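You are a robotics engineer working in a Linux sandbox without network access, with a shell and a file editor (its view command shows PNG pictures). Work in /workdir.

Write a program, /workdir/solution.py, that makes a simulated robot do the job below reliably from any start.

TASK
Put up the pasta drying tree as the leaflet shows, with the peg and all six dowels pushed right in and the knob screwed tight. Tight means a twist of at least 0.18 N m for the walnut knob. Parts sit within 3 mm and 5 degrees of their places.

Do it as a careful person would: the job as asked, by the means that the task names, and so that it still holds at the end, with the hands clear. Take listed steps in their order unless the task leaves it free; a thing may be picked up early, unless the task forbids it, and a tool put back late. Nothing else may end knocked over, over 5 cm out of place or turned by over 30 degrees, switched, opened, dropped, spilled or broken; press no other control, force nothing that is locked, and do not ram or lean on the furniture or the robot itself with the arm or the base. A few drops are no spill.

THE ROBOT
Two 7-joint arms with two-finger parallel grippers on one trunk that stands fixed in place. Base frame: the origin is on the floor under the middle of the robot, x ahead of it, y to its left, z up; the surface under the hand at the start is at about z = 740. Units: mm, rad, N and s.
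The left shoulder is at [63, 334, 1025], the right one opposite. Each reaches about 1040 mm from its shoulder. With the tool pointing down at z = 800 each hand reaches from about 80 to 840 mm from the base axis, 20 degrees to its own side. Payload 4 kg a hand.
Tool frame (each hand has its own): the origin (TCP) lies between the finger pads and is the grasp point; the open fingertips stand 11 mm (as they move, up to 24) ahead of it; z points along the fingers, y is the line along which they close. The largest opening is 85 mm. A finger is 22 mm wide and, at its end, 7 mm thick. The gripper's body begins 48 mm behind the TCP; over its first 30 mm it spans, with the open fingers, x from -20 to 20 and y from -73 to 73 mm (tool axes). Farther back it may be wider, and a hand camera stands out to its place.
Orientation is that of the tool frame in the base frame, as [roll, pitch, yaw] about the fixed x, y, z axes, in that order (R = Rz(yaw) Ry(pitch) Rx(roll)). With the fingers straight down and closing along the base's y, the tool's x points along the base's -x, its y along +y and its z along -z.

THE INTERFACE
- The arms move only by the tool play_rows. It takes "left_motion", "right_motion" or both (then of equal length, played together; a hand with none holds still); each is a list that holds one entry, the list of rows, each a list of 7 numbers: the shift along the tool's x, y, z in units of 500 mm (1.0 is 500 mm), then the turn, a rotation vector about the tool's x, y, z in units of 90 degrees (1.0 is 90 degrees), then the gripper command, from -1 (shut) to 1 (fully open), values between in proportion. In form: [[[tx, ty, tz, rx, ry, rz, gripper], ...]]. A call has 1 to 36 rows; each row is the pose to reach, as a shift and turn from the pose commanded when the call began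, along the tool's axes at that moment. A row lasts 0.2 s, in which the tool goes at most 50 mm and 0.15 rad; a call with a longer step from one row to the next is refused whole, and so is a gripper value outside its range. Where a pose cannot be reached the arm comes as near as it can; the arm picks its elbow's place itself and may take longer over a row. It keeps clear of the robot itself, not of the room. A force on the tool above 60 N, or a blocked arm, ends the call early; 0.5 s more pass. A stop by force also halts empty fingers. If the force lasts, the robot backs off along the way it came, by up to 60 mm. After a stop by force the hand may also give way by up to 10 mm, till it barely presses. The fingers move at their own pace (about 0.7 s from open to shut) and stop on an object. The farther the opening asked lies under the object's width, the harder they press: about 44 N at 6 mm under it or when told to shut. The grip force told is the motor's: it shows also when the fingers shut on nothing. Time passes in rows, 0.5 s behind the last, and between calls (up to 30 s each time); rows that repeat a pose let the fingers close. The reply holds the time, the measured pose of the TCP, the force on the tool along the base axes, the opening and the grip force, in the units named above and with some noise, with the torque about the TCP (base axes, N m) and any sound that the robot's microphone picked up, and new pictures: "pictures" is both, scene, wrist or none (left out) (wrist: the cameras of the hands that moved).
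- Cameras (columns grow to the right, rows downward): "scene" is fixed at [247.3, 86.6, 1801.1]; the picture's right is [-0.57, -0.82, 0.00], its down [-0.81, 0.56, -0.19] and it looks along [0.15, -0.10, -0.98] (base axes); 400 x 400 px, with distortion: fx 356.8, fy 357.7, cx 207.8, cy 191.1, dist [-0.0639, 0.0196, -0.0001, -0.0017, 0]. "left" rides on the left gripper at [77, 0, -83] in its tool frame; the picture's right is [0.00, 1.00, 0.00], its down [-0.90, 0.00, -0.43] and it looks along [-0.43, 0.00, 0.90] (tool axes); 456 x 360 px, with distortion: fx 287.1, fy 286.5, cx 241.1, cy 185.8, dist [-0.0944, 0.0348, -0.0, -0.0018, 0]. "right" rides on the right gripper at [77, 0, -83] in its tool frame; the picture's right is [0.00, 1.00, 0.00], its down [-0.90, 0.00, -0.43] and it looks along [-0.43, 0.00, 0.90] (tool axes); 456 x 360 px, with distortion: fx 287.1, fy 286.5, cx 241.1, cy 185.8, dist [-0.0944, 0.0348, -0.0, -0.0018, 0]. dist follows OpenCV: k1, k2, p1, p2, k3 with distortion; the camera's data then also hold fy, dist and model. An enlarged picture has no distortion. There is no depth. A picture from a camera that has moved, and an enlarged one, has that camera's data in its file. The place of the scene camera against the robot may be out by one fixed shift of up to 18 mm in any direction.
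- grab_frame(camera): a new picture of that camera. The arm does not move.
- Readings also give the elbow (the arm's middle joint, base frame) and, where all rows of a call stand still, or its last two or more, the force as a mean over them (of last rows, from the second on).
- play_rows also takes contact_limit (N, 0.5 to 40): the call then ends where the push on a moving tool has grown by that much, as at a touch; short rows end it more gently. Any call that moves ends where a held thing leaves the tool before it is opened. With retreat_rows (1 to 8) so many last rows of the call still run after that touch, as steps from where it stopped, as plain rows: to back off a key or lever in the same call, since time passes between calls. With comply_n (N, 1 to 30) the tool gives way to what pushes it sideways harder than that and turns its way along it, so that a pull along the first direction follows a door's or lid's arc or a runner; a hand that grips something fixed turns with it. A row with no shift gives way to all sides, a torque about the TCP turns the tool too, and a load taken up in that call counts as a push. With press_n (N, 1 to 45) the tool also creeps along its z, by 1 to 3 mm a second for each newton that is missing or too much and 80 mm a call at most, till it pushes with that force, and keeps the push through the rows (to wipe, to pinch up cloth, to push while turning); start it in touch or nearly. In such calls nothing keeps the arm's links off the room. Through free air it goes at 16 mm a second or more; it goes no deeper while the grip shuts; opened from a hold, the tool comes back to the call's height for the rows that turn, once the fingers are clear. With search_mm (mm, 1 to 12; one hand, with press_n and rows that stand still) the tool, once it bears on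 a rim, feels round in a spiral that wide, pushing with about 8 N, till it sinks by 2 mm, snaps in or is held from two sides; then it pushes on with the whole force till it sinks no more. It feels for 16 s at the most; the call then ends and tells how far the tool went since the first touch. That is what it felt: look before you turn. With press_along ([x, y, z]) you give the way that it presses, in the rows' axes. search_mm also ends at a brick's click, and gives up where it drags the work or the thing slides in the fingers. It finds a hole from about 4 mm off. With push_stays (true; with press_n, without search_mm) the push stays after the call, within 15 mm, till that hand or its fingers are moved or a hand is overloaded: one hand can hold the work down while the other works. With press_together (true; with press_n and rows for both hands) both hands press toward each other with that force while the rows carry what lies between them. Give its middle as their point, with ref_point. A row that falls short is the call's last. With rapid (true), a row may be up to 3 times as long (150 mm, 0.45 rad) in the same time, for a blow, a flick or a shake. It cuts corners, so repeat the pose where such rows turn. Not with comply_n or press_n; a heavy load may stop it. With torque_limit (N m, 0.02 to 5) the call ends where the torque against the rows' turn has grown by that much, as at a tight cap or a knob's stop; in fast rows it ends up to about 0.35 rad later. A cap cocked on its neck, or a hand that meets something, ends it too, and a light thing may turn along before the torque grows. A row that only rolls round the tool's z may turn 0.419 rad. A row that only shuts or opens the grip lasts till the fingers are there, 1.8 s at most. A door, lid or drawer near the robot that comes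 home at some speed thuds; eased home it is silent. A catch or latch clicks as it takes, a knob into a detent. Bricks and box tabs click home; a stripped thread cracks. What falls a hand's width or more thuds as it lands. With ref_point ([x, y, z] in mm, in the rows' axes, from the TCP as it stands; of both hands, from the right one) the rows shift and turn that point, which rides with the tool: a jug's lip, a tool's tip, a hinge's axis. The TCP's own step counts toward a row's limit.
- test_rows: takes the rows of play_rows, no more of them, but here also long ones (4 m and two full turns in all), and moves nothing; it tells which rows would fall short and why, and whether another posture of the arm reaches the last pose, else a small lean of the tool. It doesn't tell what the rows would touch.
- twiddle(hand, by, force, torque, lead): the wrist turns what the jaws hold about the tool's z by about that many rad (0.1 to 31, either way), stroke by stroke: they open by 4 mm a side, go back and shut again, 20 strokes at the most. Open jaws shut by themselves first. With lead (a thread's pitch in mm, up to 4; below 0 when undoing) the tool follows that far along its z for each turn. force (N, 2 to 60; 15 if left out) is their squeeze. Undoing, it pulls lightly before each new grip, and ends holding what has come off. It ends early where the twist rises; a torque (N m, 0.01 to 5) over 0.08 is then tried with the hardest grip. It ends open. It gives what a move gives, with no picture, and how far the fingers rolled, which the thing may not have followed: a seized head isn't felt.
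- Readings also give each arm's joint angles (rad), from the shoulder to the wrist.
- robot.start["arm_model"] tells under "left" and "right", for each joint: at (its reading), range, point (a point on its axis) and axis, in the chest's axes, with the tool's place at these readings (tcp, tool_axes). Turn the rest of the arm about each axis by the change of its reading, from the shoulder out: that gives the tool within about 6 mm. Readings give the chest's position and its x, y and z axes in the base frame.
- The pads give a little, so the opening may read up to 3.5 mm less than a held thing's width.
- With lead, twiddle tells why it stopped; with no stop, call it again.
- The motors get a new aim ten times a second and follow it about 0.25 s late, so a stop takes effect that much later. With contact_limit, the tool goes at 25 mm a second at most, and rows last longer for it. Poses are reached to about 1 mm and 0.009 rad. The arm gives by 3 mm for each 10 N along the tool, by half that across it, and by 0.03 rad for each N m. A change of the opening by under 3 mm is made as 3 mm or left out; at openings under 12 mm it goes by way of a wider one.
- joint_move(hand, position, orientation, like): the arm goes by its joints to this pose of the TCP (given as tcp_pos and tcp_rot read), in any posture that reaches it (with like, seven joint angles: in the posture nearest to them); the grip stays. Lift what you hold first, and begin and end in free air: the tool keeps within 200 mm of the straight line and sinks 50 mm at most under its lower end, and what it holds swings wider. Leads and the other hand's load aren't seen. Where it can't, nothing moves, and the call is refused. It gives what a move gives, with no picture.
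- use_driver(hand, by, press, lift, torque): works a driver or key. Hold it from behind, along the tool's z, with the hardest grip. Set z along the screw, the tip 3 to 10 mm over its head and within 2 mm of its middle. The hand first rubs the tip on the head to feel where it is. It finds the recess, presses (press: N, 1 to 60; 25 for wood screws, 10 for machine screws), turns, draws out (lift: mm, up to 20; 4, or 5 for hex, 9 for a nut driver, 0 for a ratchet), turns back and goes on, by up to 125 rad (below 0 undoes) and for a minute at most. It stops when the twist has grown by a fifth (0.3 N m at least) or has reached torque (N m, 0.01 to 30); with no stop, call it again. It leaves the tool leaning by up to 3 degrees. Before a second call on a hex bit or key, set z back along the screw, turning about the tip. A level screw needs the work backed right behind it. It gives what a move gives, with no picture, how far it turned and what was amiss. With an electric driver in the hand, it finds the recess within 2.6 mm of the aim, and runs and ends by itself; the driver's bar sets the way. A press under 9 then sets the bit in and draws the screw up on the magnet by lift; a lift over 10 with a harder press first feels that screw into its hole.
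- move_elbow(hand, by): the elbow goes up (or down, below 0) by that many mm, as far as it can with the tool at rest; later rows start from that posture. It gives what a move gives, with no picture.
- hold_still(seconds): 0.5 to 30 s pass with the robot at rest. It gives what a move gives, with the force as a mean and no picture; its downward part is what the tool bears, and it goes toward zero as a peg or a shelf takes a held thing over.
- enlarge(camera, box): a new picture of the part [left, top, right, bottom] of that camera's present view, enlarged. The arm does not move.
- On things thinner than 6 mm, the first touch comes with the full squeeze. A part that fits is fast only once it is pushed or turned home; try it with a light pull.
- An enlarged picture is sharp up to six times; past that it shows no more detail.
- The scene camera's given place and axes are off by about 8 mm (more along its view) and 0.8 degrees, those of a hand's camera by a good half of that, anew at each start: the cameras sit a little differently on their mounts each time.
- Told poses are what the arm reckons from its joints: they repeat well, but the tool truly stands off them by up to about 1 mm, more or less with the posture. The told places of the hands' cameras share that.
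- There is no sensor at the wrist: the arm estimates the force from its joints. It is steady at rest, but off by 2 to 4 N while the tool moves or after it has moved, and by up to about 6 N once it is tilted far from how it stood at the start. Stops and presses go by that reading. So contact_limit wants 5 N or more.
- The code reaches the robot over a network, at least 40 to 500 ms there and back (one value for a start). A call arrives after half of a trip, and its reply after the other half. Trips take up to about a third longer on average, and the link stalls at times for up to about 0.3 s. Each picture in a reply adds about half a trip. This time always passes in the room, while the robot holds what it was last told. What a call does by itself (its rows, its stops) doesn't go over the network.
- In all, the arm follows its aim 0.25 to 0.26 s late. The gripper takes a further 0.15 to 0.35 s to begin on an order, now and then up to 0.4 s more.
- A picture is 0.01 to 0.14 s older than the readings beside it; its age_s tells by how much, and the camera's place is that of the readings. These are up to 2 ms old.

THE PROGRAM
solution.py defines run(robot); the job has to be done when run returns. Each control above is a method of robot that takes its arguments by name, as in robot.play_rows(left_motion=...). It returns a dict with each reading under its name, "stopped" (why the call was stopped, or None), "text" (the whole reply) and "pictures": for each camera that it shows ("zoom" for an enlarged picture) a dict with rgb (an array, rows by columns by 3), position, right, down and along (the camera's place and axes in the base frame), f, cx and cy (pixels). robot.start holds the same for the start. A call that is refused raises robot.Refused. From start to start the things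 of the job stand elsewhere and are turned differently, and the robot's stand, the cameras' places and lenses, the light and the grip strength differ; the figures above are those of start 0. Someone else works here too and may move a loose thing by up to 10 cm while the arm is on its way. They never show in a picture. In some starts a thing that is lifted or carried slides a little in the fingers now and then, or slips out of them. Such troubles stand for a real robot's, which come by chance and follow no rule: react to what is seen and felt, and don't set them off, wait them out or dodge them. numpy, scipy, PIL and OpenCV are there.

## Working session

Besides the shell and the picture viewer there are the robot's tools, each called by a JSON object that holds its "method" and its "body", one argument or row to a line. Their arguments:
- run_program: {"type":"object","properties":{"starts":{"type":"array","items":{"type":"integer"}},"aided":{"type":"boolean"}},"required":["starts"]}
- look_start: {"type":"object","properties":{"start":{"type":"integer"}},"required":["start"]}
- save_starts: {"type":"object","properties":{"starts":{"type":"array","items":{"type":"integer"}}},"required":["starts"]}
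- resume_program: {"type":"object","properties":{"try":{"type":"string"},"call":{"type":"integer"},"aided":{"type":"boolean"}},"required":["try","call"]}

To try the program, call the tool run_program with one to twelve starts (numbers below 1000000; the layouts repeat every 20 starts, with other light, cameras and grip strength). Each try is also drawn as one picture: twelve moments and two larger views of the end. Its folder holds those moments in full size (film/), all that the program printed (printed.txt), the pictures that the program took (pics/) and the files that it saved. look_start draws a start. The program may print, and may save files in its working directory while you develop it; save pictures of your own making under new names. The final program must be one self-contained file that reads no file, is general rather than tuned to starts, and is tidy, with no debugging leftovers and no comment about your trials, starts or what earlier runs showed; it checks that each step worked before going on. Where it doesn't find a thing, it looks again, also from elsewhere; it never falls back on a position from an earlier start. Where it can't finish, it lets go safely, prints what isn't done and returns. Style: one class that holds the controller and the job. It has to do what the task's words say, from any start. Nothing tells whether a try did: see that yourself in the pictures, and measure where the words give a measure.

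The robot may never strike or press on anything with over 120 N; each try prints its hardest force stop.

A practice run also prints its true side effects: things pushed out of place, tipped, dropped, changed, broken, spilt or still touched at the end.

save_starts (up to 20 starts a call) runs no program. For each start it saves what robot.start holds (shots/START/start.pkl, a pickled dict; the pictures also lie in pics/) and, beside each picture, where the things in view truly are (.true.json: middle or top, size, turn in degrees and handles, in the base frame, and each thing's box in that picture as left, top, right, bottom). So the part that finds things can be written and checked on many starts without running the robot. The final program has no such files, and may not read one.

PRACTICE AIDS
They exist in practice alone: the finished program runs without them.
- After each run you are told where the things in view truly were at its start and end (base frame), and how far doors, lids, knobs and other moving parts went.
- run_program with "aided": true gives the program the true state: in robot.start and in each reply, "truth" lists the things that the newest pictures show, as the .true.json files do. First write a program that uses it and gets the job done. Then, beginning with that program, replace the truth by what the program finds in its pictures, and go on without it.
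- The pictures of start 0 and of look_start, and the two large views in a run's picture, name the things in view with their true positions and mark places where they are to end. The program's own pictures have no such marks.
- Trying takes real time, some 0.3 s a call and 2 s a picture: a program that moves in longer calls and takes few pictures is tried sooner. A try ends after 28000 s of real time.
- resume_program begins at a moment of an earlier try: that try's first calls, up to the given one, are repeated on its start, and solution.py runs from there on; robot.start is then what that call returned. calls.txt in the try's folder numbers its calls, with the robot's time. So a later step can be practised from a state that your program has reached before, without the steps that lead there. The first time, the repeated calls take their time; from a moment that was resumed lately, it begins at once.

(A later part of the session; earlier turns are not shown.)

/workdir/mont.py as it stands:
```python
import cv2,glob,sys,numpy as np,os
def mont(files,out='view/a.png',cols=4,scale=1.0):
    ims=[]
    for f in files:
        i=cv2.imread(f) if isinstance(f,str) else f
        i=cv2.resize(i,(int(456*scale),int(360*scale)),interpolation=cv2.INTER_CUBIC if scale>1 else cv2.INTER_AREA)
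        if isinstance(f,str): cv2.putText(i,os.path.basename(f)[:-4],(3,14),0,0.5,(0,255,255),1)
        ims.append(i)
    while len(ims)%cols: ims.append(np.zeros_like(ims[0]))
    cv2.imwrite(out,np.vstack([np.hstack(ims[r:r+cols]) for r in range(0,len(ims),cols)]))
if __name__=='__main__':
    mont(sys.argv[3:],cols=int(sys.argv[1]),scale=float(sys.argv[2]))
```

View /workdir/view/a.png

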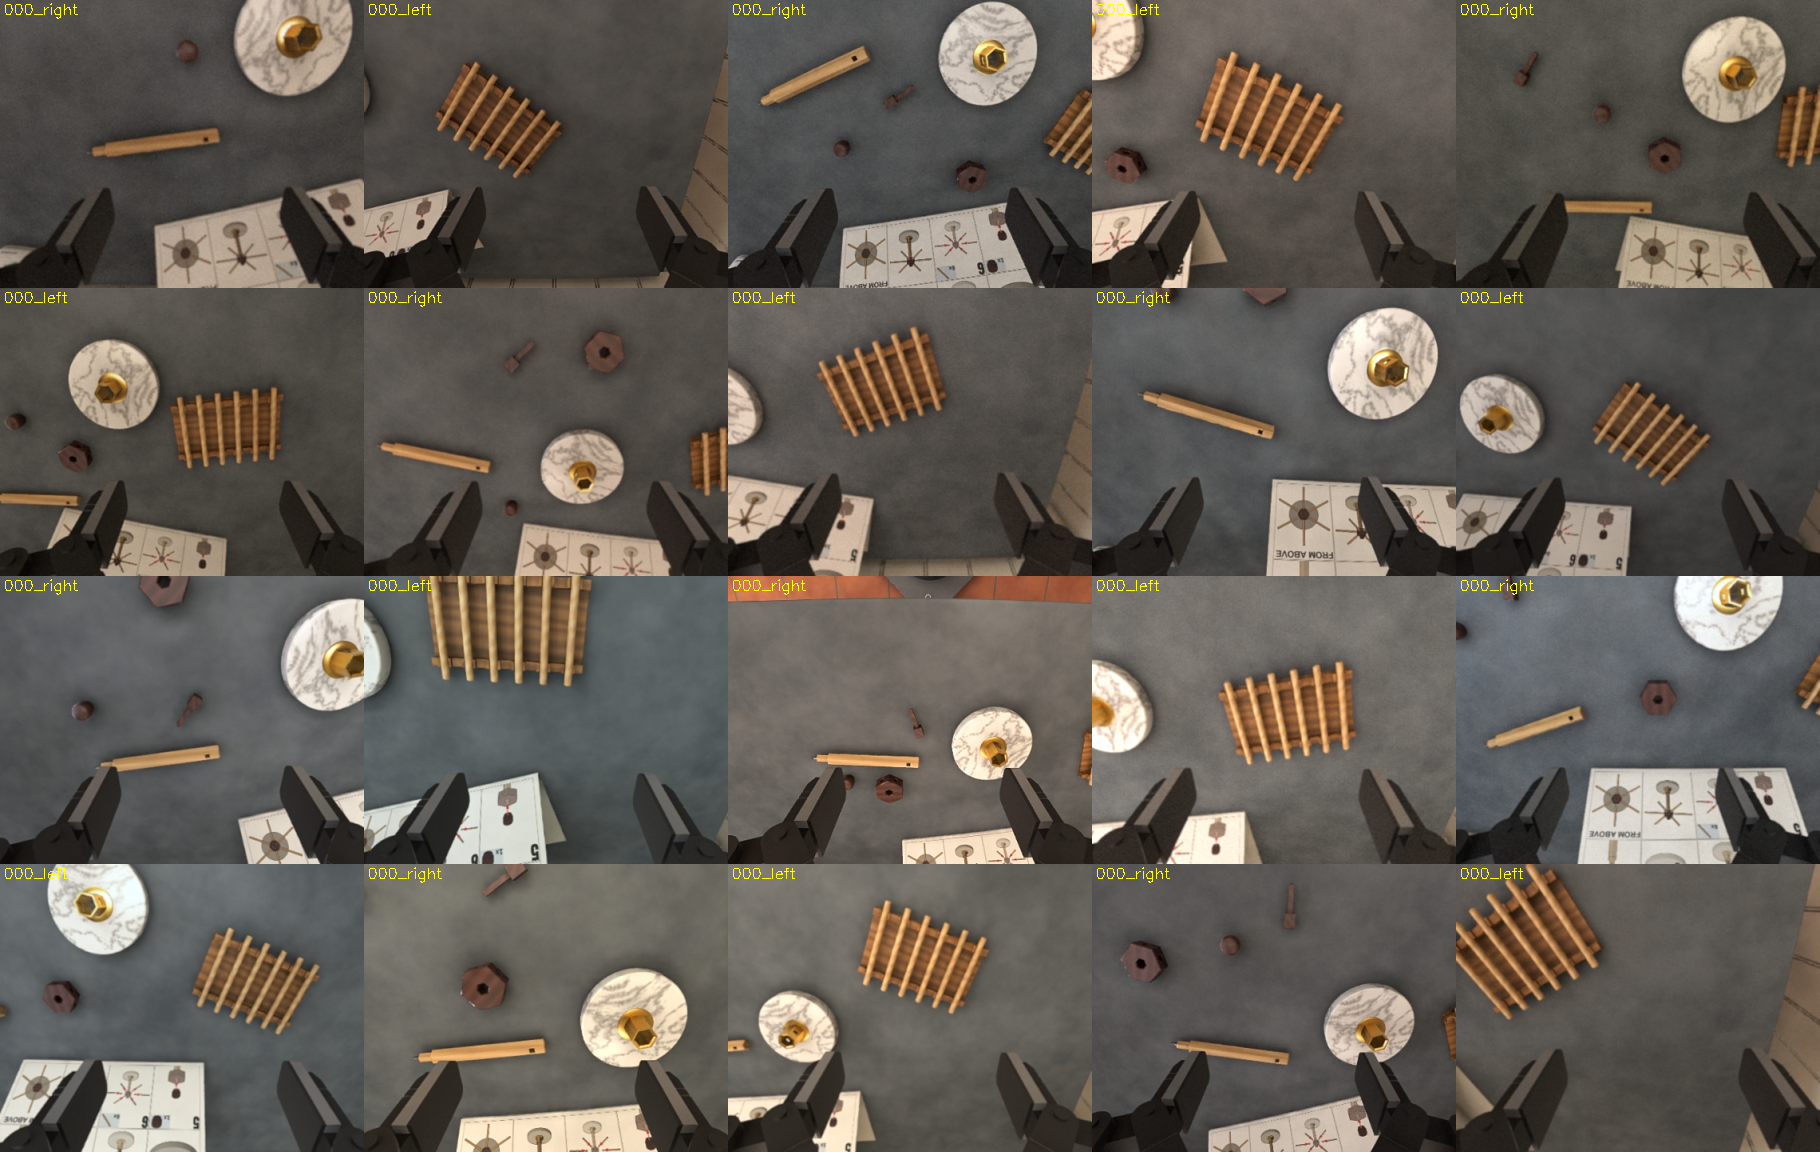

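{"method": "run_program", "body": {
  "starts": [0]
}}

```text
start 0: the program ran to its end; ended at 35 s after 22 calls; force stops 0; side effects: none; picture: runs/004_start0/film.png
truly, at the start (base frame, mm): marble foot middle [521.0, -22.0, 773.0], turned -9.0 degrees; beech post middle [633.0, -284.0, 751.0], turned 9.0 degrees; walnut peg middle [473.0, -151.0, 748.0], turned -90.0 degrees; walnut head middle [390.0, -310.0, 753.0], turned 130.0 degrees; beech dowel middle [351.0, 300.0, 761.0], turned 5.0 degrees; beech dowel middle [354.0, 266.0, 761.0], turned 5.0 degrees; beech dowel middle [357.0, 233.0, 761.0], turned 5.0 degrees; beech dowel middle [360.0, 199.0, 761.0], turned 5.0 degrees; beech dowel middle [363.0, 165.0, 761.0], turned 5.0 degrees; beech dowel middle [365.0, 131.0, 761.0], turned 5.0 degrees; walnut knob middle [381.0, -102.0, 754.0], turned -141.0 degrees; dowel rest middle [358.0, 215.0, 750.0], turned -85.0 degrees; leaflet middle [856.0, -99.0, 873.0], turned -109.0 degrees
truly, at the end (base frame, mm): marble foot middle [585.0, -32.0, 773.0], turned -10.0 degrees; beech post middle [633.0, -284.0, 751.0], turned 9.0 degrees; walnut peg middle [473.0, -151.0, 748.0], turned -90.0 degrees; walnut head middle [390.0, -310.0, 753.0], turned 130.0 degrees; beech dowel middle [351.0, 300.0, 761.0], turned 5.0 degrees; beech dowel middle [354.0, 266.0, 761.0], turned 5.0 degrees; beech dowel middle [357.0, 233.0, 761.0], turned 5.0 degrees; beech dowel middle [360.0, 199.0, 761.0], turned 5.0 degrees; beech dowel middle [363.0, 165.0, 761.0], turned 5.0 degrees; beech dowel middle [365.0, 131.0, 761.0], turned 5.0 degrees; walnut knob middle [381.0, -102.0, 754.0], turned -141.0 degrees; dowel rest middle [358.0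, 215.0, 750.0], turned -85.0 degrees; leaflet middle [856.0, -99.0, 873.0], turned -109.0 degrees
.79, -0.39]
right_wrist_torque: [0.05, 0.0, -0.1]
right_opening: 0.0
right_gripper_force: 35.1
right_joint angles: [0.023, 1.351, -1.484, 1.391, 1.34, 1.527, 1.058]
right_elbow: [468.9, -332.0, 1123.0]
right joints allow a turn about the tool's z of: [5.236, -1.92]
chest position: [0.0, 0.1, 1024.9]
chest axes: [[1.0, 0.0, 0.0], [0.0, 1.0, 0.0], [0.0, 0.0, 1.0]]
right go err [ 0.1 -0.3  0.2] None [0.07, 1.361, -1.487, 1.346, 1.349, 1.539, 1.056]
t: 25.5
left_tcp_pos: [479.3, 330.6, 999.8]
left_tcp_rot: [-3.14, 0.006, 3.141]
left_wrist_force: [0.6, -0.7, -1.0]
left_mean force: [0.81, -0.73, -1.1]
left_wrist_torque: [0.11, 0.21, -0.15]
left_opening: 85.3
left_gripper_force: 0.0
left_joint angles: [0.857, 0.948, 1.843, 1.677, -0.918, 1.724, -2.18]
left_elbow: [296.0, 78.1, 1265.0]
right_tcp_pos: [521.1, -2.3, 805.2]
right_tcp_rot: [-3.142, 0.002, 2.459]
right_wrist_force: [0.4, 0.2, -1.7]
right_mean force: [0.2, 0.08, -1.26]
right_wrist_torque: [-0.05, -0.07, 0.01]
right_opening: 0.0
right_gripper_force: 35.2
right_joint angles: [0.07, 1.361, -1.487, 1.346, 1.349, 1.539, 1.056]
right_elbow: [469.9, -311.9, 1119.0]
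right joints allow a turn about the tool's z of: [5.236, -1.92]
chest position: [0.0, 0.1, 1024.9]
chest axes: [[1.0, 0.0, 0.0], [0.0, 1.0, 0.0], [0.0, 0.0, 1.0]]
right go err [-0.1 -0.2 -0.5] None [0.072, 1.337, -1.494, 1.335, 1.326, 1.553, 1.063]
t: 28.3
left_tcp_pos: [479.3, 330.5, 999.9]
left_tcp_rot: [-3.14, 0.006, 3.141]
left_wrist_force: [0.7, -0.7, -1.1]
left_mean force: [0.79, -0.71, -1.12]
left_wrist_torque: [0.11, 0.21, -0.15]
left_opening: 85.3
left_gripper_force: 0.1
left_joint angles: [0.857, 0.948, 1.843, 1.677, -0.918, 1.724, -2.182]
left_elbow: [296.1, 78.1, 1266.0]
right_tcp_pos: [520.8, -2.2, 819.4]
right_tcp_rot: [-3.142, 0.002, 2.459]
right_wrist_force: [-1.0, -0.7, -1.4]
right_mean force: [-1.0, -0.73, -1.38]
right_wrist_torque: [0.12, -0.14, -0.1]
right_opening: 0.0
right_gripper_force: 35.2
right_joint angles: [0.072, 1.337, -1.494, 1.335, 1.326, 1.553, 1.063]
right_elbow: [468.0, -312.2, 1128.0]
chest position: [0.0, 0.1, 1024.9]
chest axes: [[1.0, 0.0, 0.0], [0.0, 1.0, 0.0], [0.0, 0.0, 1.0]]
right go err [0.1 0.6 0.1] None [0.278, 1.349, -1.388, 0.894, 1.276, 1.569, 0.265]
right go err [-0.2 -0.3  0.7] None [0.272, 1.363, -1.37, 0.916, 1.286, 1.543, 0.251]
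right go err [-0.1  0.  -0.6] None [0.272, 1.363, -1.37, 0.916, 1.286, 1.541, 0.25]
right go err [-0.4  0.5  0.5] None [0.318, 1.239, -1.419, 0.777, 1.234, 1.702, 0.321]
```

View /workdir/runs/004_start0/film.png

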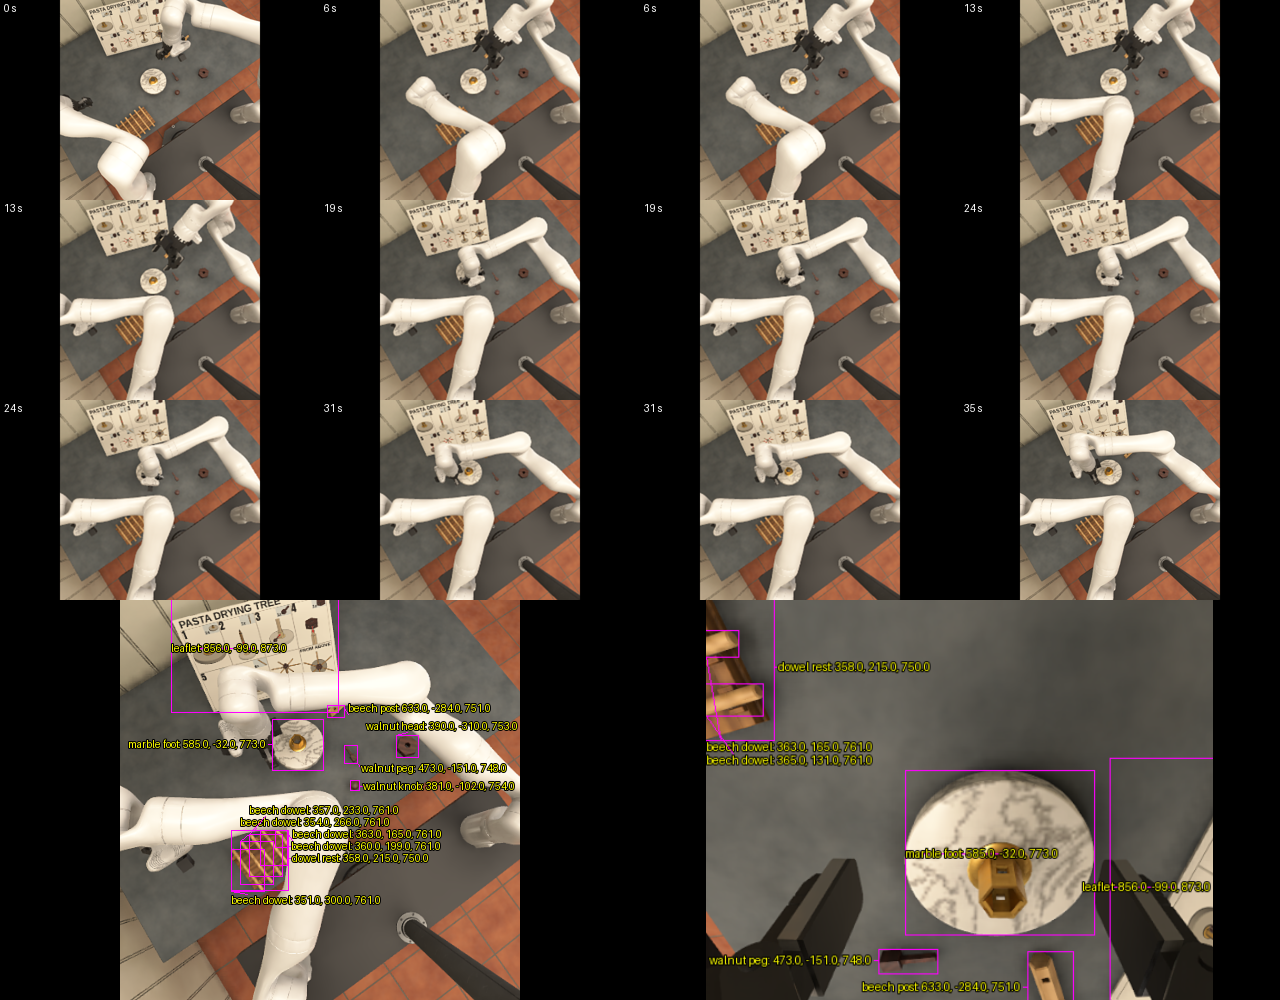

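```bash
cd /workdir; cat runs/004_start0/calls.txt | tr '\n' ';'; grep "go err" runs/004_start0/printed.txt; python3 mont.py 3 1.3 runs/004_start0/pics/0{0[1-9],[1-9][0-9]}_*.png
```

```text
1 2.2 s play_rows;2 6.0 s play_rows;3 6.1 s grab_frame;4 8.7 s play_rows;5 8.8 s grab_frame;6 9.0 s grab_frame;7 10.4 s play_rows;8 10.5 s grab_frame;9 13.0 s play_rows;10 17.1 s play_rows;11 18.9 s play_rows;12 20.6 s play_rows;13 22.2 s hold_still;14 24.3 s play_rows;15 25.5 s play_rows;16 26.7 s play_rows;17 28.3 s hold_still;18 31.2 s play_rows;19 32.4 s play_rows;20 33.6 s play_rows;21 35.3 s play_rows;22 35.4 s grab_frame;left go err [-0.4 -0.2 -0.4] None [0.965, 0.648, 1.047, 1.78, -0.628, 1.094, -2.84]
right go err [ 2.7 -5.7 -8.6] None [-0.066, 1.386, -2.688, 1.429, 1.475, 2.04, 3.06]
left go err [ 0.1  0.5 -0.5] None [1.002, 1.45, 2.094, 1.782, -1.318, 2.049, -3.06]
left go err [-0.4  1.1 -0.2] None [1.002, 1.449, 2.093, 1.784, -1.316, 2.049, -3.063]
left go err [-0.7  0.7  0. ] None [0.857, 0.948, 1.843, 1.677, -0.918, 1.724, -2.18]
right go err [-0.3 -0.1 -0.5] None [0.054, 1.173, -1.632, 1.215, 1.213, 1.758, 1.667]
right go err [-0.1  0.5  0.6] None [0.021, 1.382, -1.534, 1.395, 1.379, 1.566, 1.573]
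right go err [-0.2 -0.4 -0.3] None [0.023, 1.384, -1.531, 1.389, 1.377, 1.569, 1.585]
right go err [0.3 0.2 0. ] None [0.023, 1.351, -1.484, 1.391, 1.34, 1.527, 1.058]
right go err [ 0.1 -0.3  0.2] None [0.07, 1.361, -1.487, 1.346, 1.349, 1.539, 1.056]
right go err [-0.1 -0.2 -0.5] None [0.072, 1.337, -1.494, 1.335, 1.326, 1.553, 1.063]
right go err [0.1 0.6 0.1] None [0.278, 1.349, -1.388, 0.894, 1.276, 1.569, 0.265]
right go err [-0.2 -0.3  0.7] None [0.272, 1.363, -1.37, 0.916, 1.286, 1.543, 0.251]
right go err [-0.1  0.  -0.6] None [0.272, 1.363, -1.37, 0.916, 1.286, 1.541, 0.25]
right go err [-0.4  0.5  0.5] None [0.318, 1.239, -1.419, 0.777, 1.234, 1.702, 0.321]
```

View /workdir/view/a.png

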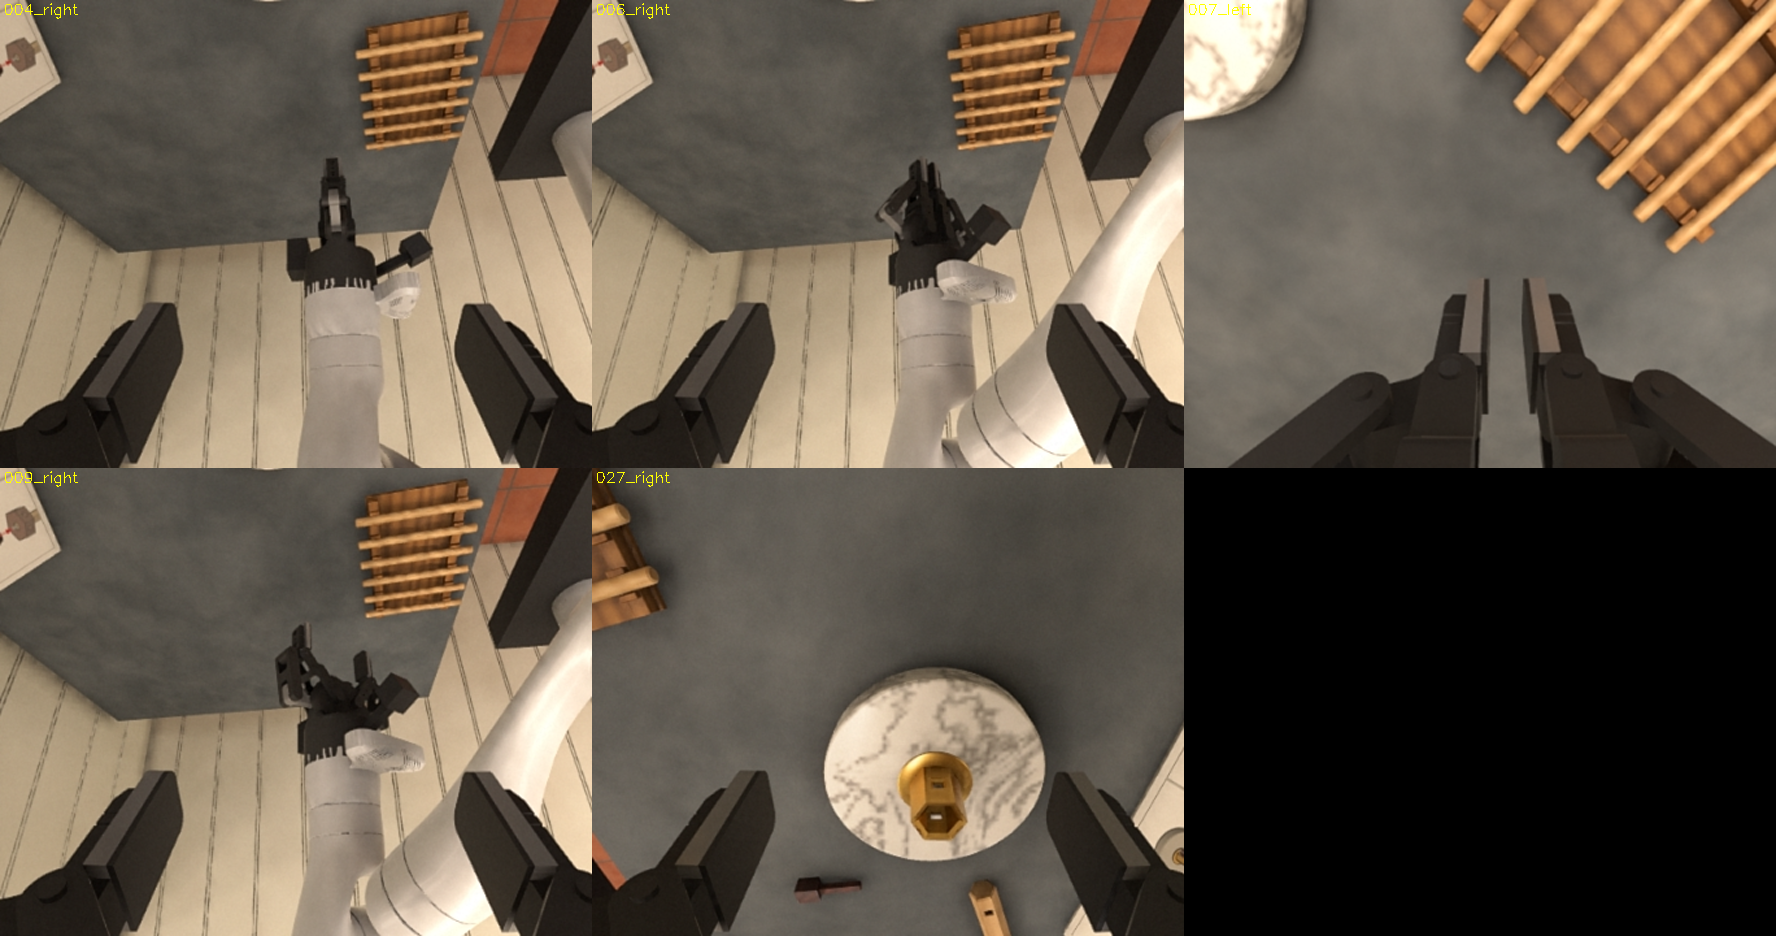

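```bash
cd /workdir
cat > kin.py <<'EOF'
import numpy as np
from scipy.spatial.transform import Rotation as Rot

def rotm(w):
    a=np.linalg.norm(w)
    if a<1e-12: return np.eye(3)
    k=np.array([[0,-w[2],w[1]],[w[2],0,-w[0]],[-w[1],w[0],0]])/a
    return np.eye(3)+np.sin(a)*k+(1-np.cos(a))*k@k
def frame(p=(0,0,0),R=np.eye(3)):
    T=np.eye(4); T[:3,:3]=R; T[:3,3]=p; return T
def inv(T): return frame(-T[:3,:3].T@T[:3,3],T[:3,:3].T)
def rotvec(R): return Rot.from_matrix(R).as_rotvec()
def facing(az,tilt=0.):
    return rotm([0,0,np.radians(az)])@rotm([0,-np.radians(tilt),0])@np.diag([-1.,1,-1])
class Arm:
    def __init__(s,start,h):
        m=start['arm_model'][h]; C=np.array(start['chest axes']).T; c=np.array(start['chest position'])
        s.q0=np.array(m['at']); s.lim=np.array(m['range']); s.P=np.array(m['point'])@C.T+c
        s.A=np.array(m['axis'])@C.T; s.A/=np.linalg.norm(s.A,axis=1)[:,None]
        s.T0=frame(C@m['tcp']+c,Rot.from_matrix(C@np.array(m['tool_axes']).T).as_matrix())
    def fk(s,q):
        R=np.eye(3); t=np.zeros(3); P=[];A=[]
        for p,a,d in zip(s.P,s.A,q-s.q0):
            P.append(R@p+t); A.append(R@a)
            r=rotm(a*d); t=t+R@(p-r@p); R=R@r
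        return frame(t,R)@s.T0,np.array(P),np.array(A)
    def ik(s,T,q,pull=0.3,n=60):
        q=np.array(q,float)
        for i in range(n):
            F,P,A=s.fk(q)
            e=np.r_[(T[:3,3]-F[:3,3])/300,rotvec(T[:3,:3]@F[:3,:3].T)]
            J=np.r_[np.cross(A,F[:3,3]-P).T/300,A.T]
            Ji=J.T@np.linalg.inv(J@J.T+1e-4*np.eye(6))
            g=np.zeros(7)
            if i<n-8:
                g=np.clip(s.lim[:,0]+0.5-q,0,None)-np.clip(q-s.lim[:,1]+0.5,0,None)
                g[:3]+=0.2*np.cross(A[:3],P[3]-P[:3])[:,2]/300
            d=Ji@e+pull*(g-Ji@J@g)
            q=np.clip(q+d*min(1,0.4/max(1e-9,abs(d).max())),s.lim[:,0],s.lim[:,1])
        return q,np.linalg.norm(e)*300
EOF
cat > probe2.py <<'EOF'
import pickle
MOUNT=frame([77,0,-83],Rot.from_matrix(np.array([[0,1,0],[-0.903,0,-0.43],[-0.43,0,0.903]]).T).as_matrix())
class C:
    def __init__(s,robot):
        s.r=robot; s.last=robot.start; s.arm={h:Arm(robot.start,h) for h in ('left','right')}; s.g={'left':1,'right':1}; s.data=[]
    def pose(s,h): return frame(s.last[h+'_tcp_pos'],Rot.from_euler('xyz',s.last[h+'_tcp_rot']).as_matrix())
    def q(s,h): return np.array(s.last[h+'_joint angles'])
    def brief(s,h,tag=''):
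        l=s.last
        print(tag,h,'t',l['t'],l[h+'_tcp_pos'],'F',l[h+'_wrist_force'],'T',l[h+'_wrist_torque'],'op',l[h+'_opening'],l[h+'_gripper_force'],l['stopped'] or '',
          *[x for x in l['text'].split('\n') if not x.startswith(('left','right','chest','t:'))])
    def go(s,h,T,g=None,step=40,turn=0.12,hold=1,quiet=False,**kw):
        if g is not None: s.g[h]=g
        D=inv(s.pose(h))@T; d=D[:3,3]; w=rotvec(D[:3,:3])
        n=min(34,int(max(np.linalg.norm(d)/step,np.linalg.norm(w)/turn))+1)
        rows=[list(d*k/n/500)+list(w*k/n/(np.pi/2))+[s.g[h]] for k in range(1,n+1)]
        rows+=[rows[-1]]*hold
        s.last=s.r.play_rows(**{h+'_motion':[rows]},**kw)
        E=inv(T)@s.pose(h)
        if not quiet: s.brief(h,'go err %.1f %.3f'%(np.linalg.norm(E[:3,3]),np.linalg.norm(rotvec(E[:3,:3]))))
    def grip(s,h,mm):
        s.g[h]=float(np.clip(mm/42.5-1,-1,1))
        s.last=s.r.play_rows(**{h+'_motion':[[[0]*6+[s.g[h]]]*2]}); s.brief(h,'grip')
    def jump(s,h,T,seed=None):
        q,e=s.arm[h].ik(T,s.q(h) if seed is None else seed)
        if e>1: print('IK fail',e,q.round(2)); return False
        t=s.last['t']
        try: s.last=s.r.joint_move(hand=h,position=list(T[:3,3]),orientation=list(Rot.from_matrix(T[:3,:3]).as_euler('xyz')),like=list(q))
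        except s.r.Refused as x: print('refused',x); return False
        E=inv(T)@s.pose(h)
        print('jump',h,'%.1fs err %.1f %.3f'%(s.last['t']-t,np.linalg.norm(E[:3,3]),np.linalg.norm(rotvec(E[:3,:3]))),q.round(2),'dq',abs(q-s.q(h)).max().round(2),s.last['stopped'] or '')
        return True
    def zoom(s,h,target,size,tag=''):
        s.last=s.r.hold_still(seconds=0.5)
        v=(inv(s.pose(h)@MOUNT)@np.r_[target,1])[:3]
        u=241+287*v[0]/v[2]; w=186+287*v[1]/v[2]; r=min(179,287*size/2/v[2])
        u=np.clip(u,r*456/360,456-r*456/360); w=np.clip(w,r,360-r)
        x=s.r.enlarge(camera=h,box=[int(u-r*456/360),int(w-r),int(u+r*456/360),int(w+r)])
        s.data.append(dict(tag=tag,hand=h,tcp=s.pose(h),pic=x['pictures']['zoom'],truth=x.get('truth'),opening=s.last[h+'_opening'],q=s.q(h)))
        pickle.dump(s.data,open('data.pkl','wb'))
        return x
def eye(target,az,tilt,dist):
    R=facing(az,tilt); M=frame(R=R)@MOUNT
    return frame(np.array(target)-M[:3,2]*dist-M[:3,3],R)
def find(r,name):
    return [t for t in r['truth'] if t['name']==name]
EOF
cat kin.py probe2.py > solution.py; cat >> solution.py <<'EOF'
def run(robot):
    c=C(robot)
    T={t['name']:t for t in robot.start['truth']}
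    c.jump('left',frame([400,450,1050],facing(0)))
    def look(h,name,views,d,size,off=(0,0,0)):
        for az,tilt in views:
            t=np.array(T[name]['centre'])+off
            if c.jump(h,eye(t,az,tilt,d)):
                x=c.zoom(h,t,size,name)
                for k in x['truth']: T[k['name']]=k
    look('right','marble foot',[(0,-20),(0,20),(-60,15),(-120,0),(-180,-10),(-240,0),(-180,-25),(-90,-25)],240,170)
    look('right','marble foot',[(-60,20),(0,20),(20,-20)],220,80,(0,0,15))
    look('right','walnut peg',[(0,-20),(0,20),(-90,10)],200,75)
    look('right','walnut knob',[(-90,10),(0,30)],200,50)
    look('right','walnut head',[(0,25),(0,-20),(-60,10)],200,85)
    look('right','beech post',[(-30,10),(0,-20),(0,20)],260,200)
    a=np.radians(T['beech post']['yaw']); ax=np.array([np.sin(a),-np.cos(a),0])
    look('right','beech post',[(0,20),(0,-20)],200,70,ax*95)
    look('right','beech post',[(0,-20),(0,20)],200,70,-ax*95)
    c.jump('right',frame([400,-400,1050],facing(0)))
    look('left','dowel rest',[(0,-20),(0,10),(60,10),(120,0)],280,220)
EOF
```

```text
(no output)
```

{"method": "run_program", "body": {
  "starts": [7],
  "aided": true
}}

```text
start 7: the program ran to its end; ended at 151 s after 86 calls; force stops 0; side effects: none; picture: runs/005_start7/film.png
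truly, at the start (base frame, mm): marble foot middle [507.0, 45.0, 773.0], turned 124.0 degrees; beech post middle [582.0, -229.0, 751.0], turned -18.0 degrees; walnut peg middle [331.0, -193.0, 748.0], turned 178.0 degrees; walnut head middle [393.0, -126.0, 753.0], turned 175.0 degrees; beech dowel middle [601.0, 411.0, 761.0], turned -36.0 degrees; beech dowel middle [581.0, 384.0, 761.0], turned -36.0 degrees; beech dowel middle [561.0, 356.0, 761.0], turned -36.0 degrees; beech dowel middle [541.0, 329.0, 761.0], turned -36.0 degrees; beech dowel middle [521.0, 301.0, 761.0], turned -36.0 degrees; beech dowel middle [501.0, 274.0, 761.0], turned -36.0 degrees; walnut knob middle [404.0, -261.0, 754.0], turned -126.0 degrees; dowel rest middle [551.0, 342.0, 750.0], turned -126.0 degrees; leaflet middle [827.0, 79.0, 873.0], turned -94.0 degrees
truly, at the end (base frame, mm): marble foot middle [507.0, 45.0, 773.0], turned 124.0 degrees; beech post middle [582.0, -229.0, 751.0], turned -18.0 degrees; walnut peg middle [331.0, -193.0, 748.0], turned 178.0 degrees; walnut head middle [393.0, -126.0, 753.0], turned 175.0 degrees; beech dowel middle [601.0, 411.0, 761.0], turned -36.0 degrees; beech dowel middle [581.0, 384.0, 761.0], turned -36.0 degrees; beech dowel middle [561.0, 356.0, 761.0], turned -36.0 degrees; beech dowel middle [541.0, 329.0, 761.0], turned -36.0 degrees; beech dowel middle [521.0, 301.0, 761.0], turned -36.0 degrees; beech dowel middle [501.0, 274.0, 761.0], turned -36.0 degrees; walnut knob middle [404.0, -261.0, 754.0], turned -126.0 degrees; dowel rest middle [551.0, 342.0, 750.0], turned -126.0 degrees; leaflet middle [827.0, 79.0, 873.0], turned -94.0 degrees
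 0.02 
jump right 2.6s err 0.4 0.003 [ 0.51  1.1  -0.28  0.55  0.04  1.78  2.47] dq 0.01 
jump right 4.1s err 0.1 0.004 [0.95 0.56 0.01 1.71 0.43 0.71 1.89] dq 0.03 
jump right 3.2s err 0.7 0.002 [0.97 0.88 0.13 1.01 0.15 1.35 1.17] dq 0.02 
jump right 3.4s err 0.4 0.002 [ 0.78  0.82  0.16  1.06 -0.12  1.27  0.41] dq 0.02 
jump right 4.1s err 0.4 0.006 [ 0.92  0.68  0.3   1.36 -0.09  0.99 -0.66] dq 0.02 
jump right 3.7s err 0.5 0.003 [ 0.82  0.76  0.33  1.21 -0.24  1.21 -1.53] dq 0.01 
jump right 2.7s err 0.7 0.001 [ 1.1   0.57  0.27  1.69  0.32  0.65 -1.12] dq 0.01 
jump right 7.1s err 0.4 0.004 [ 0.05  0.71 -0.65  1.57  0.05  0.74  1.01] dq 0.01 
jump right 3.1s err 0.5 0.005 [ 0.88  0.93 -0.17  0.97  0.45  1.44  1.  ] dq 0.01 
jump right 3.2s err 0.8 0.001 [ 0.75  0.59 -0.25  1.67  0.62  0.78  1.77] dq 0.05 
jump right 4.5s err 0.9 0.005 [ 0.58  1.22 -0.44  0.31  0.28  1.96  2.75] dq 0.05 
jump right 5.0s err 0.1 0.001 [ 0.    0.63 -0.47  1.88  0.15  1.01  2.6 ] dq 0.03 
IK fail 77.93077600561243 [1.2  0.24 0.45 2.53 1.38 0.14 1.  ]
jump right 6.3s err 0.7 0.003 [0.71 0.42 0.06 2.13 0.18 0.7  0.77] dq 0.01 
jump right 1.8s err 0.9 0.004 [0.46 0.45 0.07 2.04 0.2  0.73 1.03] dq 0.01 
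IK fail 159.2424279548916 [ 0.29  0.28 -0.22  2.53  2.45  0.48  0.22]
jump right 4.6s err 0.6 0.005 [1.02 0.38 0.12 2.44 1.41 0.3  0.87] dq 0.03 
jump right 6.0s err 0.4 0.002 [ 0.19  0.74 -0.37  1.58  0.09  1.17  2.59] dq 0.02 
jump right 5.1s err 0.2 0.002 [0.79 0.5  0.07 1.96 0.21 0.74 1.2 ] dq 0.02 
jump right 3.7s err 0.4 0.001 [ 0.31  0.51 -0.07  1.73  0.24  0.81  2.1 ] dq 0.03 
jump right 3.8s err 0.6 0.003 [-0.04  1.04 -0.59  0.79  0.38  1.74  2.76] dq 0.01 
jump right 4.9s err 0.7 0.003 [ 0.01  0.4  -0.37  2.09  0.65  0.42  2.25] dq 0.01 
jump right 1.8s err 0.9 0.002 [-0.19  0.48 -0.29  2.14  0.69  0.23  2.45] dq 0.03 
jump right 5.0s err 0.6 0.003 [-0.3   1.08 -0.79  1.06  0.58  1.58  2.75] dq 0.01 
jump right 2.7s err 0.9 0.004 [ 0.18  1.26 -0.54  0.43  0.38  1.82  2.73] dq 0.02 
jump right 5.0s err 0.4 0.001 [ 0.28  0.63 -0.23  1.81  0.66  0.48  2.14] dq 0.03 
jump right 4.9s err 0.2 0.004 [-1.24  0.57 -1.62  1.71  0.57  1.48  2.69] dq 0.01 
jump left 3.2s err 0.5 0.004 [ 2.72 -1.    2.18  1.05  0.64  1.75  2.76] dq 0.09 
jump left 3.8s err 0.6 0.005 [ 2.32 -0.48  2.13  2.01  0.62  0.77  2.61] dq 0.1 
jump left 4.8s err 0.3 0.004 [ 2.7  -0.63  2.2   1.77  0.78  1.09  1.28] dq 0.06 
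jump left 3.0s err 0.3 0.007 [ 2.69 -0.72  2.32  1.48  0.54  1.18  0.6 ] dq 0.06
```

```bash
cd /workdir; cat > vis.py <<'EOF'
import numpy as np, cv2
from scipy.ndimage import map_coordinates
from kin import *

def moved(T,P): return P@T[:3,:3].T+T[:3,3]
def turn(axis,deg): return frame(R=rotm(np.eye(3)['xyz'.index(axis)]*np.radians(deg)))
def nudge(x): return frame(x[:3],rotm(x[3:6]))

def lathe(sides,profile,at=np.eye(4),hole=False,rings=None,spines=None):
    """profile: (z, r) ; r to the flats. rings/spines: which are used as edges"""
    z,r=np.array(profile,float).T
    return dict(sides=sides,z=z,r=r,at=at,back=inv(at),hole=hole,
                rings=range(len(z)) if rings is None else rings,
                spines=range(len(z)-1) if spines is None else spines)
def within(part,P,tol):
    L=moved(part['back'],P)
    if part['sides']:
        a=np.arange(part['sides']//2)*2*np.pi/part['sides']
        rad=np.abs(L[...,:2]@np.array([np.cos(a),np.sin(a)])).max(-1)
    else: rad=np.hypot(L[...,0],L[...,1])
    z=L[...,2]
    return (z>part['z'][0]+tol)&(z<part['z'][-1]-tol)&(rad<np.interp(z,part['z'],part['r'])-tol)
def inside(shape,P):
    s=np.zeros(P.shape[:-1],bool)
    for p in shape:
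        if not p['hole']: s|=within(p,P,0.02)
    for p in shape:
        if p['hole']: s&=~within(p,P,-0.02)
    return s
def edges(shape,eye,step,counts=None):
    P=[];D=[];ci=iter(counts) if counts else None; out=[]
    def num(l):
        n=next(ci) if ci else int(l/step+0.5)
        out.append(n); return n
    for p in shape:
        z,r,n=p['z'],p['r'],p['sides']; seg=[]; Q=[];E=[]
        if n:
            a=(np.arange(n+1)+0.5)*2*np.pi/n
            c=np.c_[np.cos(a),np.sin(a),0*a]/np.cos(np.pi/n)
            for i in p['rings']: seg+=[(c[k]*r[i]+[0,0,z[i]],c[k+1]*r[i]+[0,0,z[i]]) for k in range(n)]
            for i in p['spines']: seg+=[(c[k]*r[i]+[0,0,z[i]],c[k]*r[i+1]+[0,0,z[i+1]]) for k in range(n)]
        else:
            e=moved(p['back'],eye)
            for i in p['rings']:
                m=num(2*np.pi*r[i]); a=np.arange(m)*2*np.pi/max(m,1)
                Q.append(np.c_[r[i]*np.cos(a),r[i]*np.sin(a),z[i]+0*a]); E.append(np.c_[-np.sin(a),np.cos(a),0*a])
            for i in p['spines']:
                k=(r[i]+(r[i+1]-r[i])/max(z[i+1]-z[i],1e-6)*(e[2]-z[i]))/max(np.hypot(*e[:2]),1e-6)
                for s in (-1,1):
                    a=np.arctan2(e[1],e[0])+s*np.arccos(np.clip(k,-1,1)); c=np.array([np.cos(a),np.sin(a),0])
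                    seg.append((c*r[i]+[0,0,z[i]],c*r[i+1]+[0,0,z[i+1]]) if abs(k)<1 else (c*0,c*0))
        for a,b in seg:
            l=np.linalg.norm(b-a); m=num(l)
            Q.append(a+np.outer((np.arange(m)+0.5)/max(m,1),b-a)); E.append(np.tile((b-a)/max(l,1e-9),(m,1)))
        if Q: P.append(moved(p['at'],np.vstack(Q))); D.append(np.vstack(E)@p['at'][:3,:3].T)
    return np.vstack(P),np.vstack(D),out
MARCH=np.r_[0.0,0.3*1.22**np.arange(24),np.arange(36,200,6)]
def hidden(shape,P,eye):
    d=eye-P; d/=np.linalg.norm(d,axis=1)[:,None]
    return inside(shape,P[:,None]+d[:,None]*MARCH[:,None]).any(1)
def pixels(pic,P):
    z=np.maximum(P[...,2:],1.0)
    return P[...,:2]/z*pic['f']+[pic['cx'],pic['cy']]
def told(pic):
    return frame(pic['position'],Rot.from_matrix(np.array([pic['right'],pic['down'],pic['along']]).T).as_matrix())
def peaks(img,uv,nrm,reach,keep=6):
    s=np.arange(-reach-2,reach+2.01,0.5); tan=nrm[:,::-1]*[1,-1]
    G=uv[:,None,None]+nrm[:,None,None]*s[None,:,None,None]+tan[:,None,None]*np.array([-2,0,2])[None,None,:,None]
    G=G.reshape(len(uv),-1,2).astype(np.float32)
    V=cv2.remap(img,G[...,0],G[...,1],cv2.INTER_CUBIC,borderMode=cv2.BORDER_REPLICATE).reshape(len(uv),len(s),3,3).mean(2)
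    g=np.linalg.norm(V[:,2:]-V[:,:-2],axis=2); s=s[1:-1]
    a,b,c=g[:,:-2],g[:,1:-1],g[:,2:]
    w=np.where((b>a)&(b>=c),b,0); off=s[1:-1]+0.25*(a-c)/np.minimum(a-2*b+c,-1e-6)
    k=np.argsort(-w,1)[:,:keep]; w=np.take_along_axis(w,k,1)
    return np.take_along_axis(off,k,1),w**2/(w**2+4.0**2)
def prep(pic): return cv2.GaussianBlur(pic['rgb'].astype(np.float32),(0,0),0.7)
def draw(pic,uv,col=(0,255,0),scale=2,im=None):
    if im is None: im=cv2.resize(pic['rgb'][...,::-1],None,fx=scale,fy=scale,interpolation=cv2.INTER_CUBIC)
    for u in uv: cv2.circle(im,tuple(((u*scale+(scale-1)/2)*16).astype(int)),14,col,-1,cv2.LINE_AA,4)
    return im
EOF
python3 -c "
import pickle,numpy as np
from vis import *
np.set_printoptions(precision=3,suppress=True,linewidth=200)
D=pickle.load(open('runs/005_start7/data.pkl','rb'))
for d in D:
    M=inv(d['tcp'])@told(d['pic']); print(d['tag'],d['hand'],M[:3,3],M[:3,2],d['pic']['f'],d['pic']['cx'],d['pic']['cy'])
"; python3 mont.py 7 0.57 runs/005_start7/pics/*zoom.png
```

```text
marble foot right [ 78.071  -0.195 -83.577] [-0.431  0.001  0.902] 492.4 228.2 180.3
marble foot right [ 77.461  -0.064 -84.265] [-0.431 -0.     0.902] 489.9 227.3 179.3
marble foot right [ 76.844  -0.878 -84.281] [-0.429 -0.001  0.903] 492.4 228.2 180.3
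marble foot right [ 76.26   -0.636 -84.353] [-0.429 -0.     0.903] 489.9 228.3 181.2
marble foot right [ 76.111   0.229 -84.136] [-0.43   0.     0.903] 489.9 226.5 179.3
marble foot right [ 76.381   0.878 -83.857] [-0.43  -0.001  0.903] 489.9 228.3 181.2
marble foot right [ 76.502   0.082 -84.166] [-0.429 -0.001  0.903] 492.4 228.2 180.3
marble foot right [ 77.253  -0.797 -83.71 ] [-0.429  0.     0.903] 492.4 228.2 180.3
marble foot right [ 76.671  -1.138 -83.876] [-0.43   0.002  0.903] 982.7 227.9 182.5
marble foot right [ 77.588  -0.198 -84.205] [-0.431  0.001  0.902] 972.6 227.9 180.6
marble foot right [ 78.027   0.069 -83.604] [-0.431  0.001  0.902] 981.8 227.9 178.9
walnut peg right [ 78.24   -0.421 -83.382] [-0.432  0.002  0.902] 947.7 229.5 180.8
walnut peg right [ 76.573  -0.964 -84.002] [-0.43   0.001  0.903] 947.7 226.3 180.8
walnut knob right [ 76.689  -0.596 -83.923] [-0.43  -0.     0.903] 1424.9 225.7 183.7
walnut head right [ 77.435  -0.369 -83.845] [-0.432 -0.     0.902] 834.5 227.7 182.1
walnut head right [ 78.014  -0.231 -83.666] [-0.431  0.     0.903] 840.8 227.7 180.7
walnut head right [ 76.908  -1.286 -83.864] [-0.43   0.001  0.903] 834.5 230.8 182.1
beech post right [ 77.411  -0.747 -84.062] [-0.431  0.     0.902] 450.1 228.1 180.2
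beech post right [ 78.176  -0.262 -83.82 ] [-0.431  0.001  0.902] 450.1 227.3 180.2
beech post right [ 77.589   0.004 -84.205] [-0.432 -0.     0.902] 450.1 228.9 180.2
beech post right [ 77.462  -0.411 -83.949] [-0.431  0.001  0.902] 1022.4 229.8 178.9
beech post right [ 78.131  -0.06  -83.448] [-0.432  0.     0.902] 1015.6 231.6 182.6
beech post right [ 78.288  -0.321 -83.482] [-0.431  0.002  0.902] 1011.5 229.8 180.9
beech post right [ 77.454   0.095 -84.266] [-0.431 -0.001  0.902] 1011.5 229.8 180.9
dowel rest left [ 75.75   -0.238 -83.   ] [-0.431  0.001  0.902] 439.5 227.3 179.5
dowel rest left [ 75.719   0.131 -82.41 ] [-0.432 -0.001  0.902] 441.5 228.1 178.6
dowel rest left [ 76.294  -0.91  -82.657] [-0.431 -0.     0.902] 441.6 228.9 180.2
dowel rest left [ 77.438  -0.78  -82.753] [-0.43  -0.002  0.903] 441.6 228.1 180.2
```

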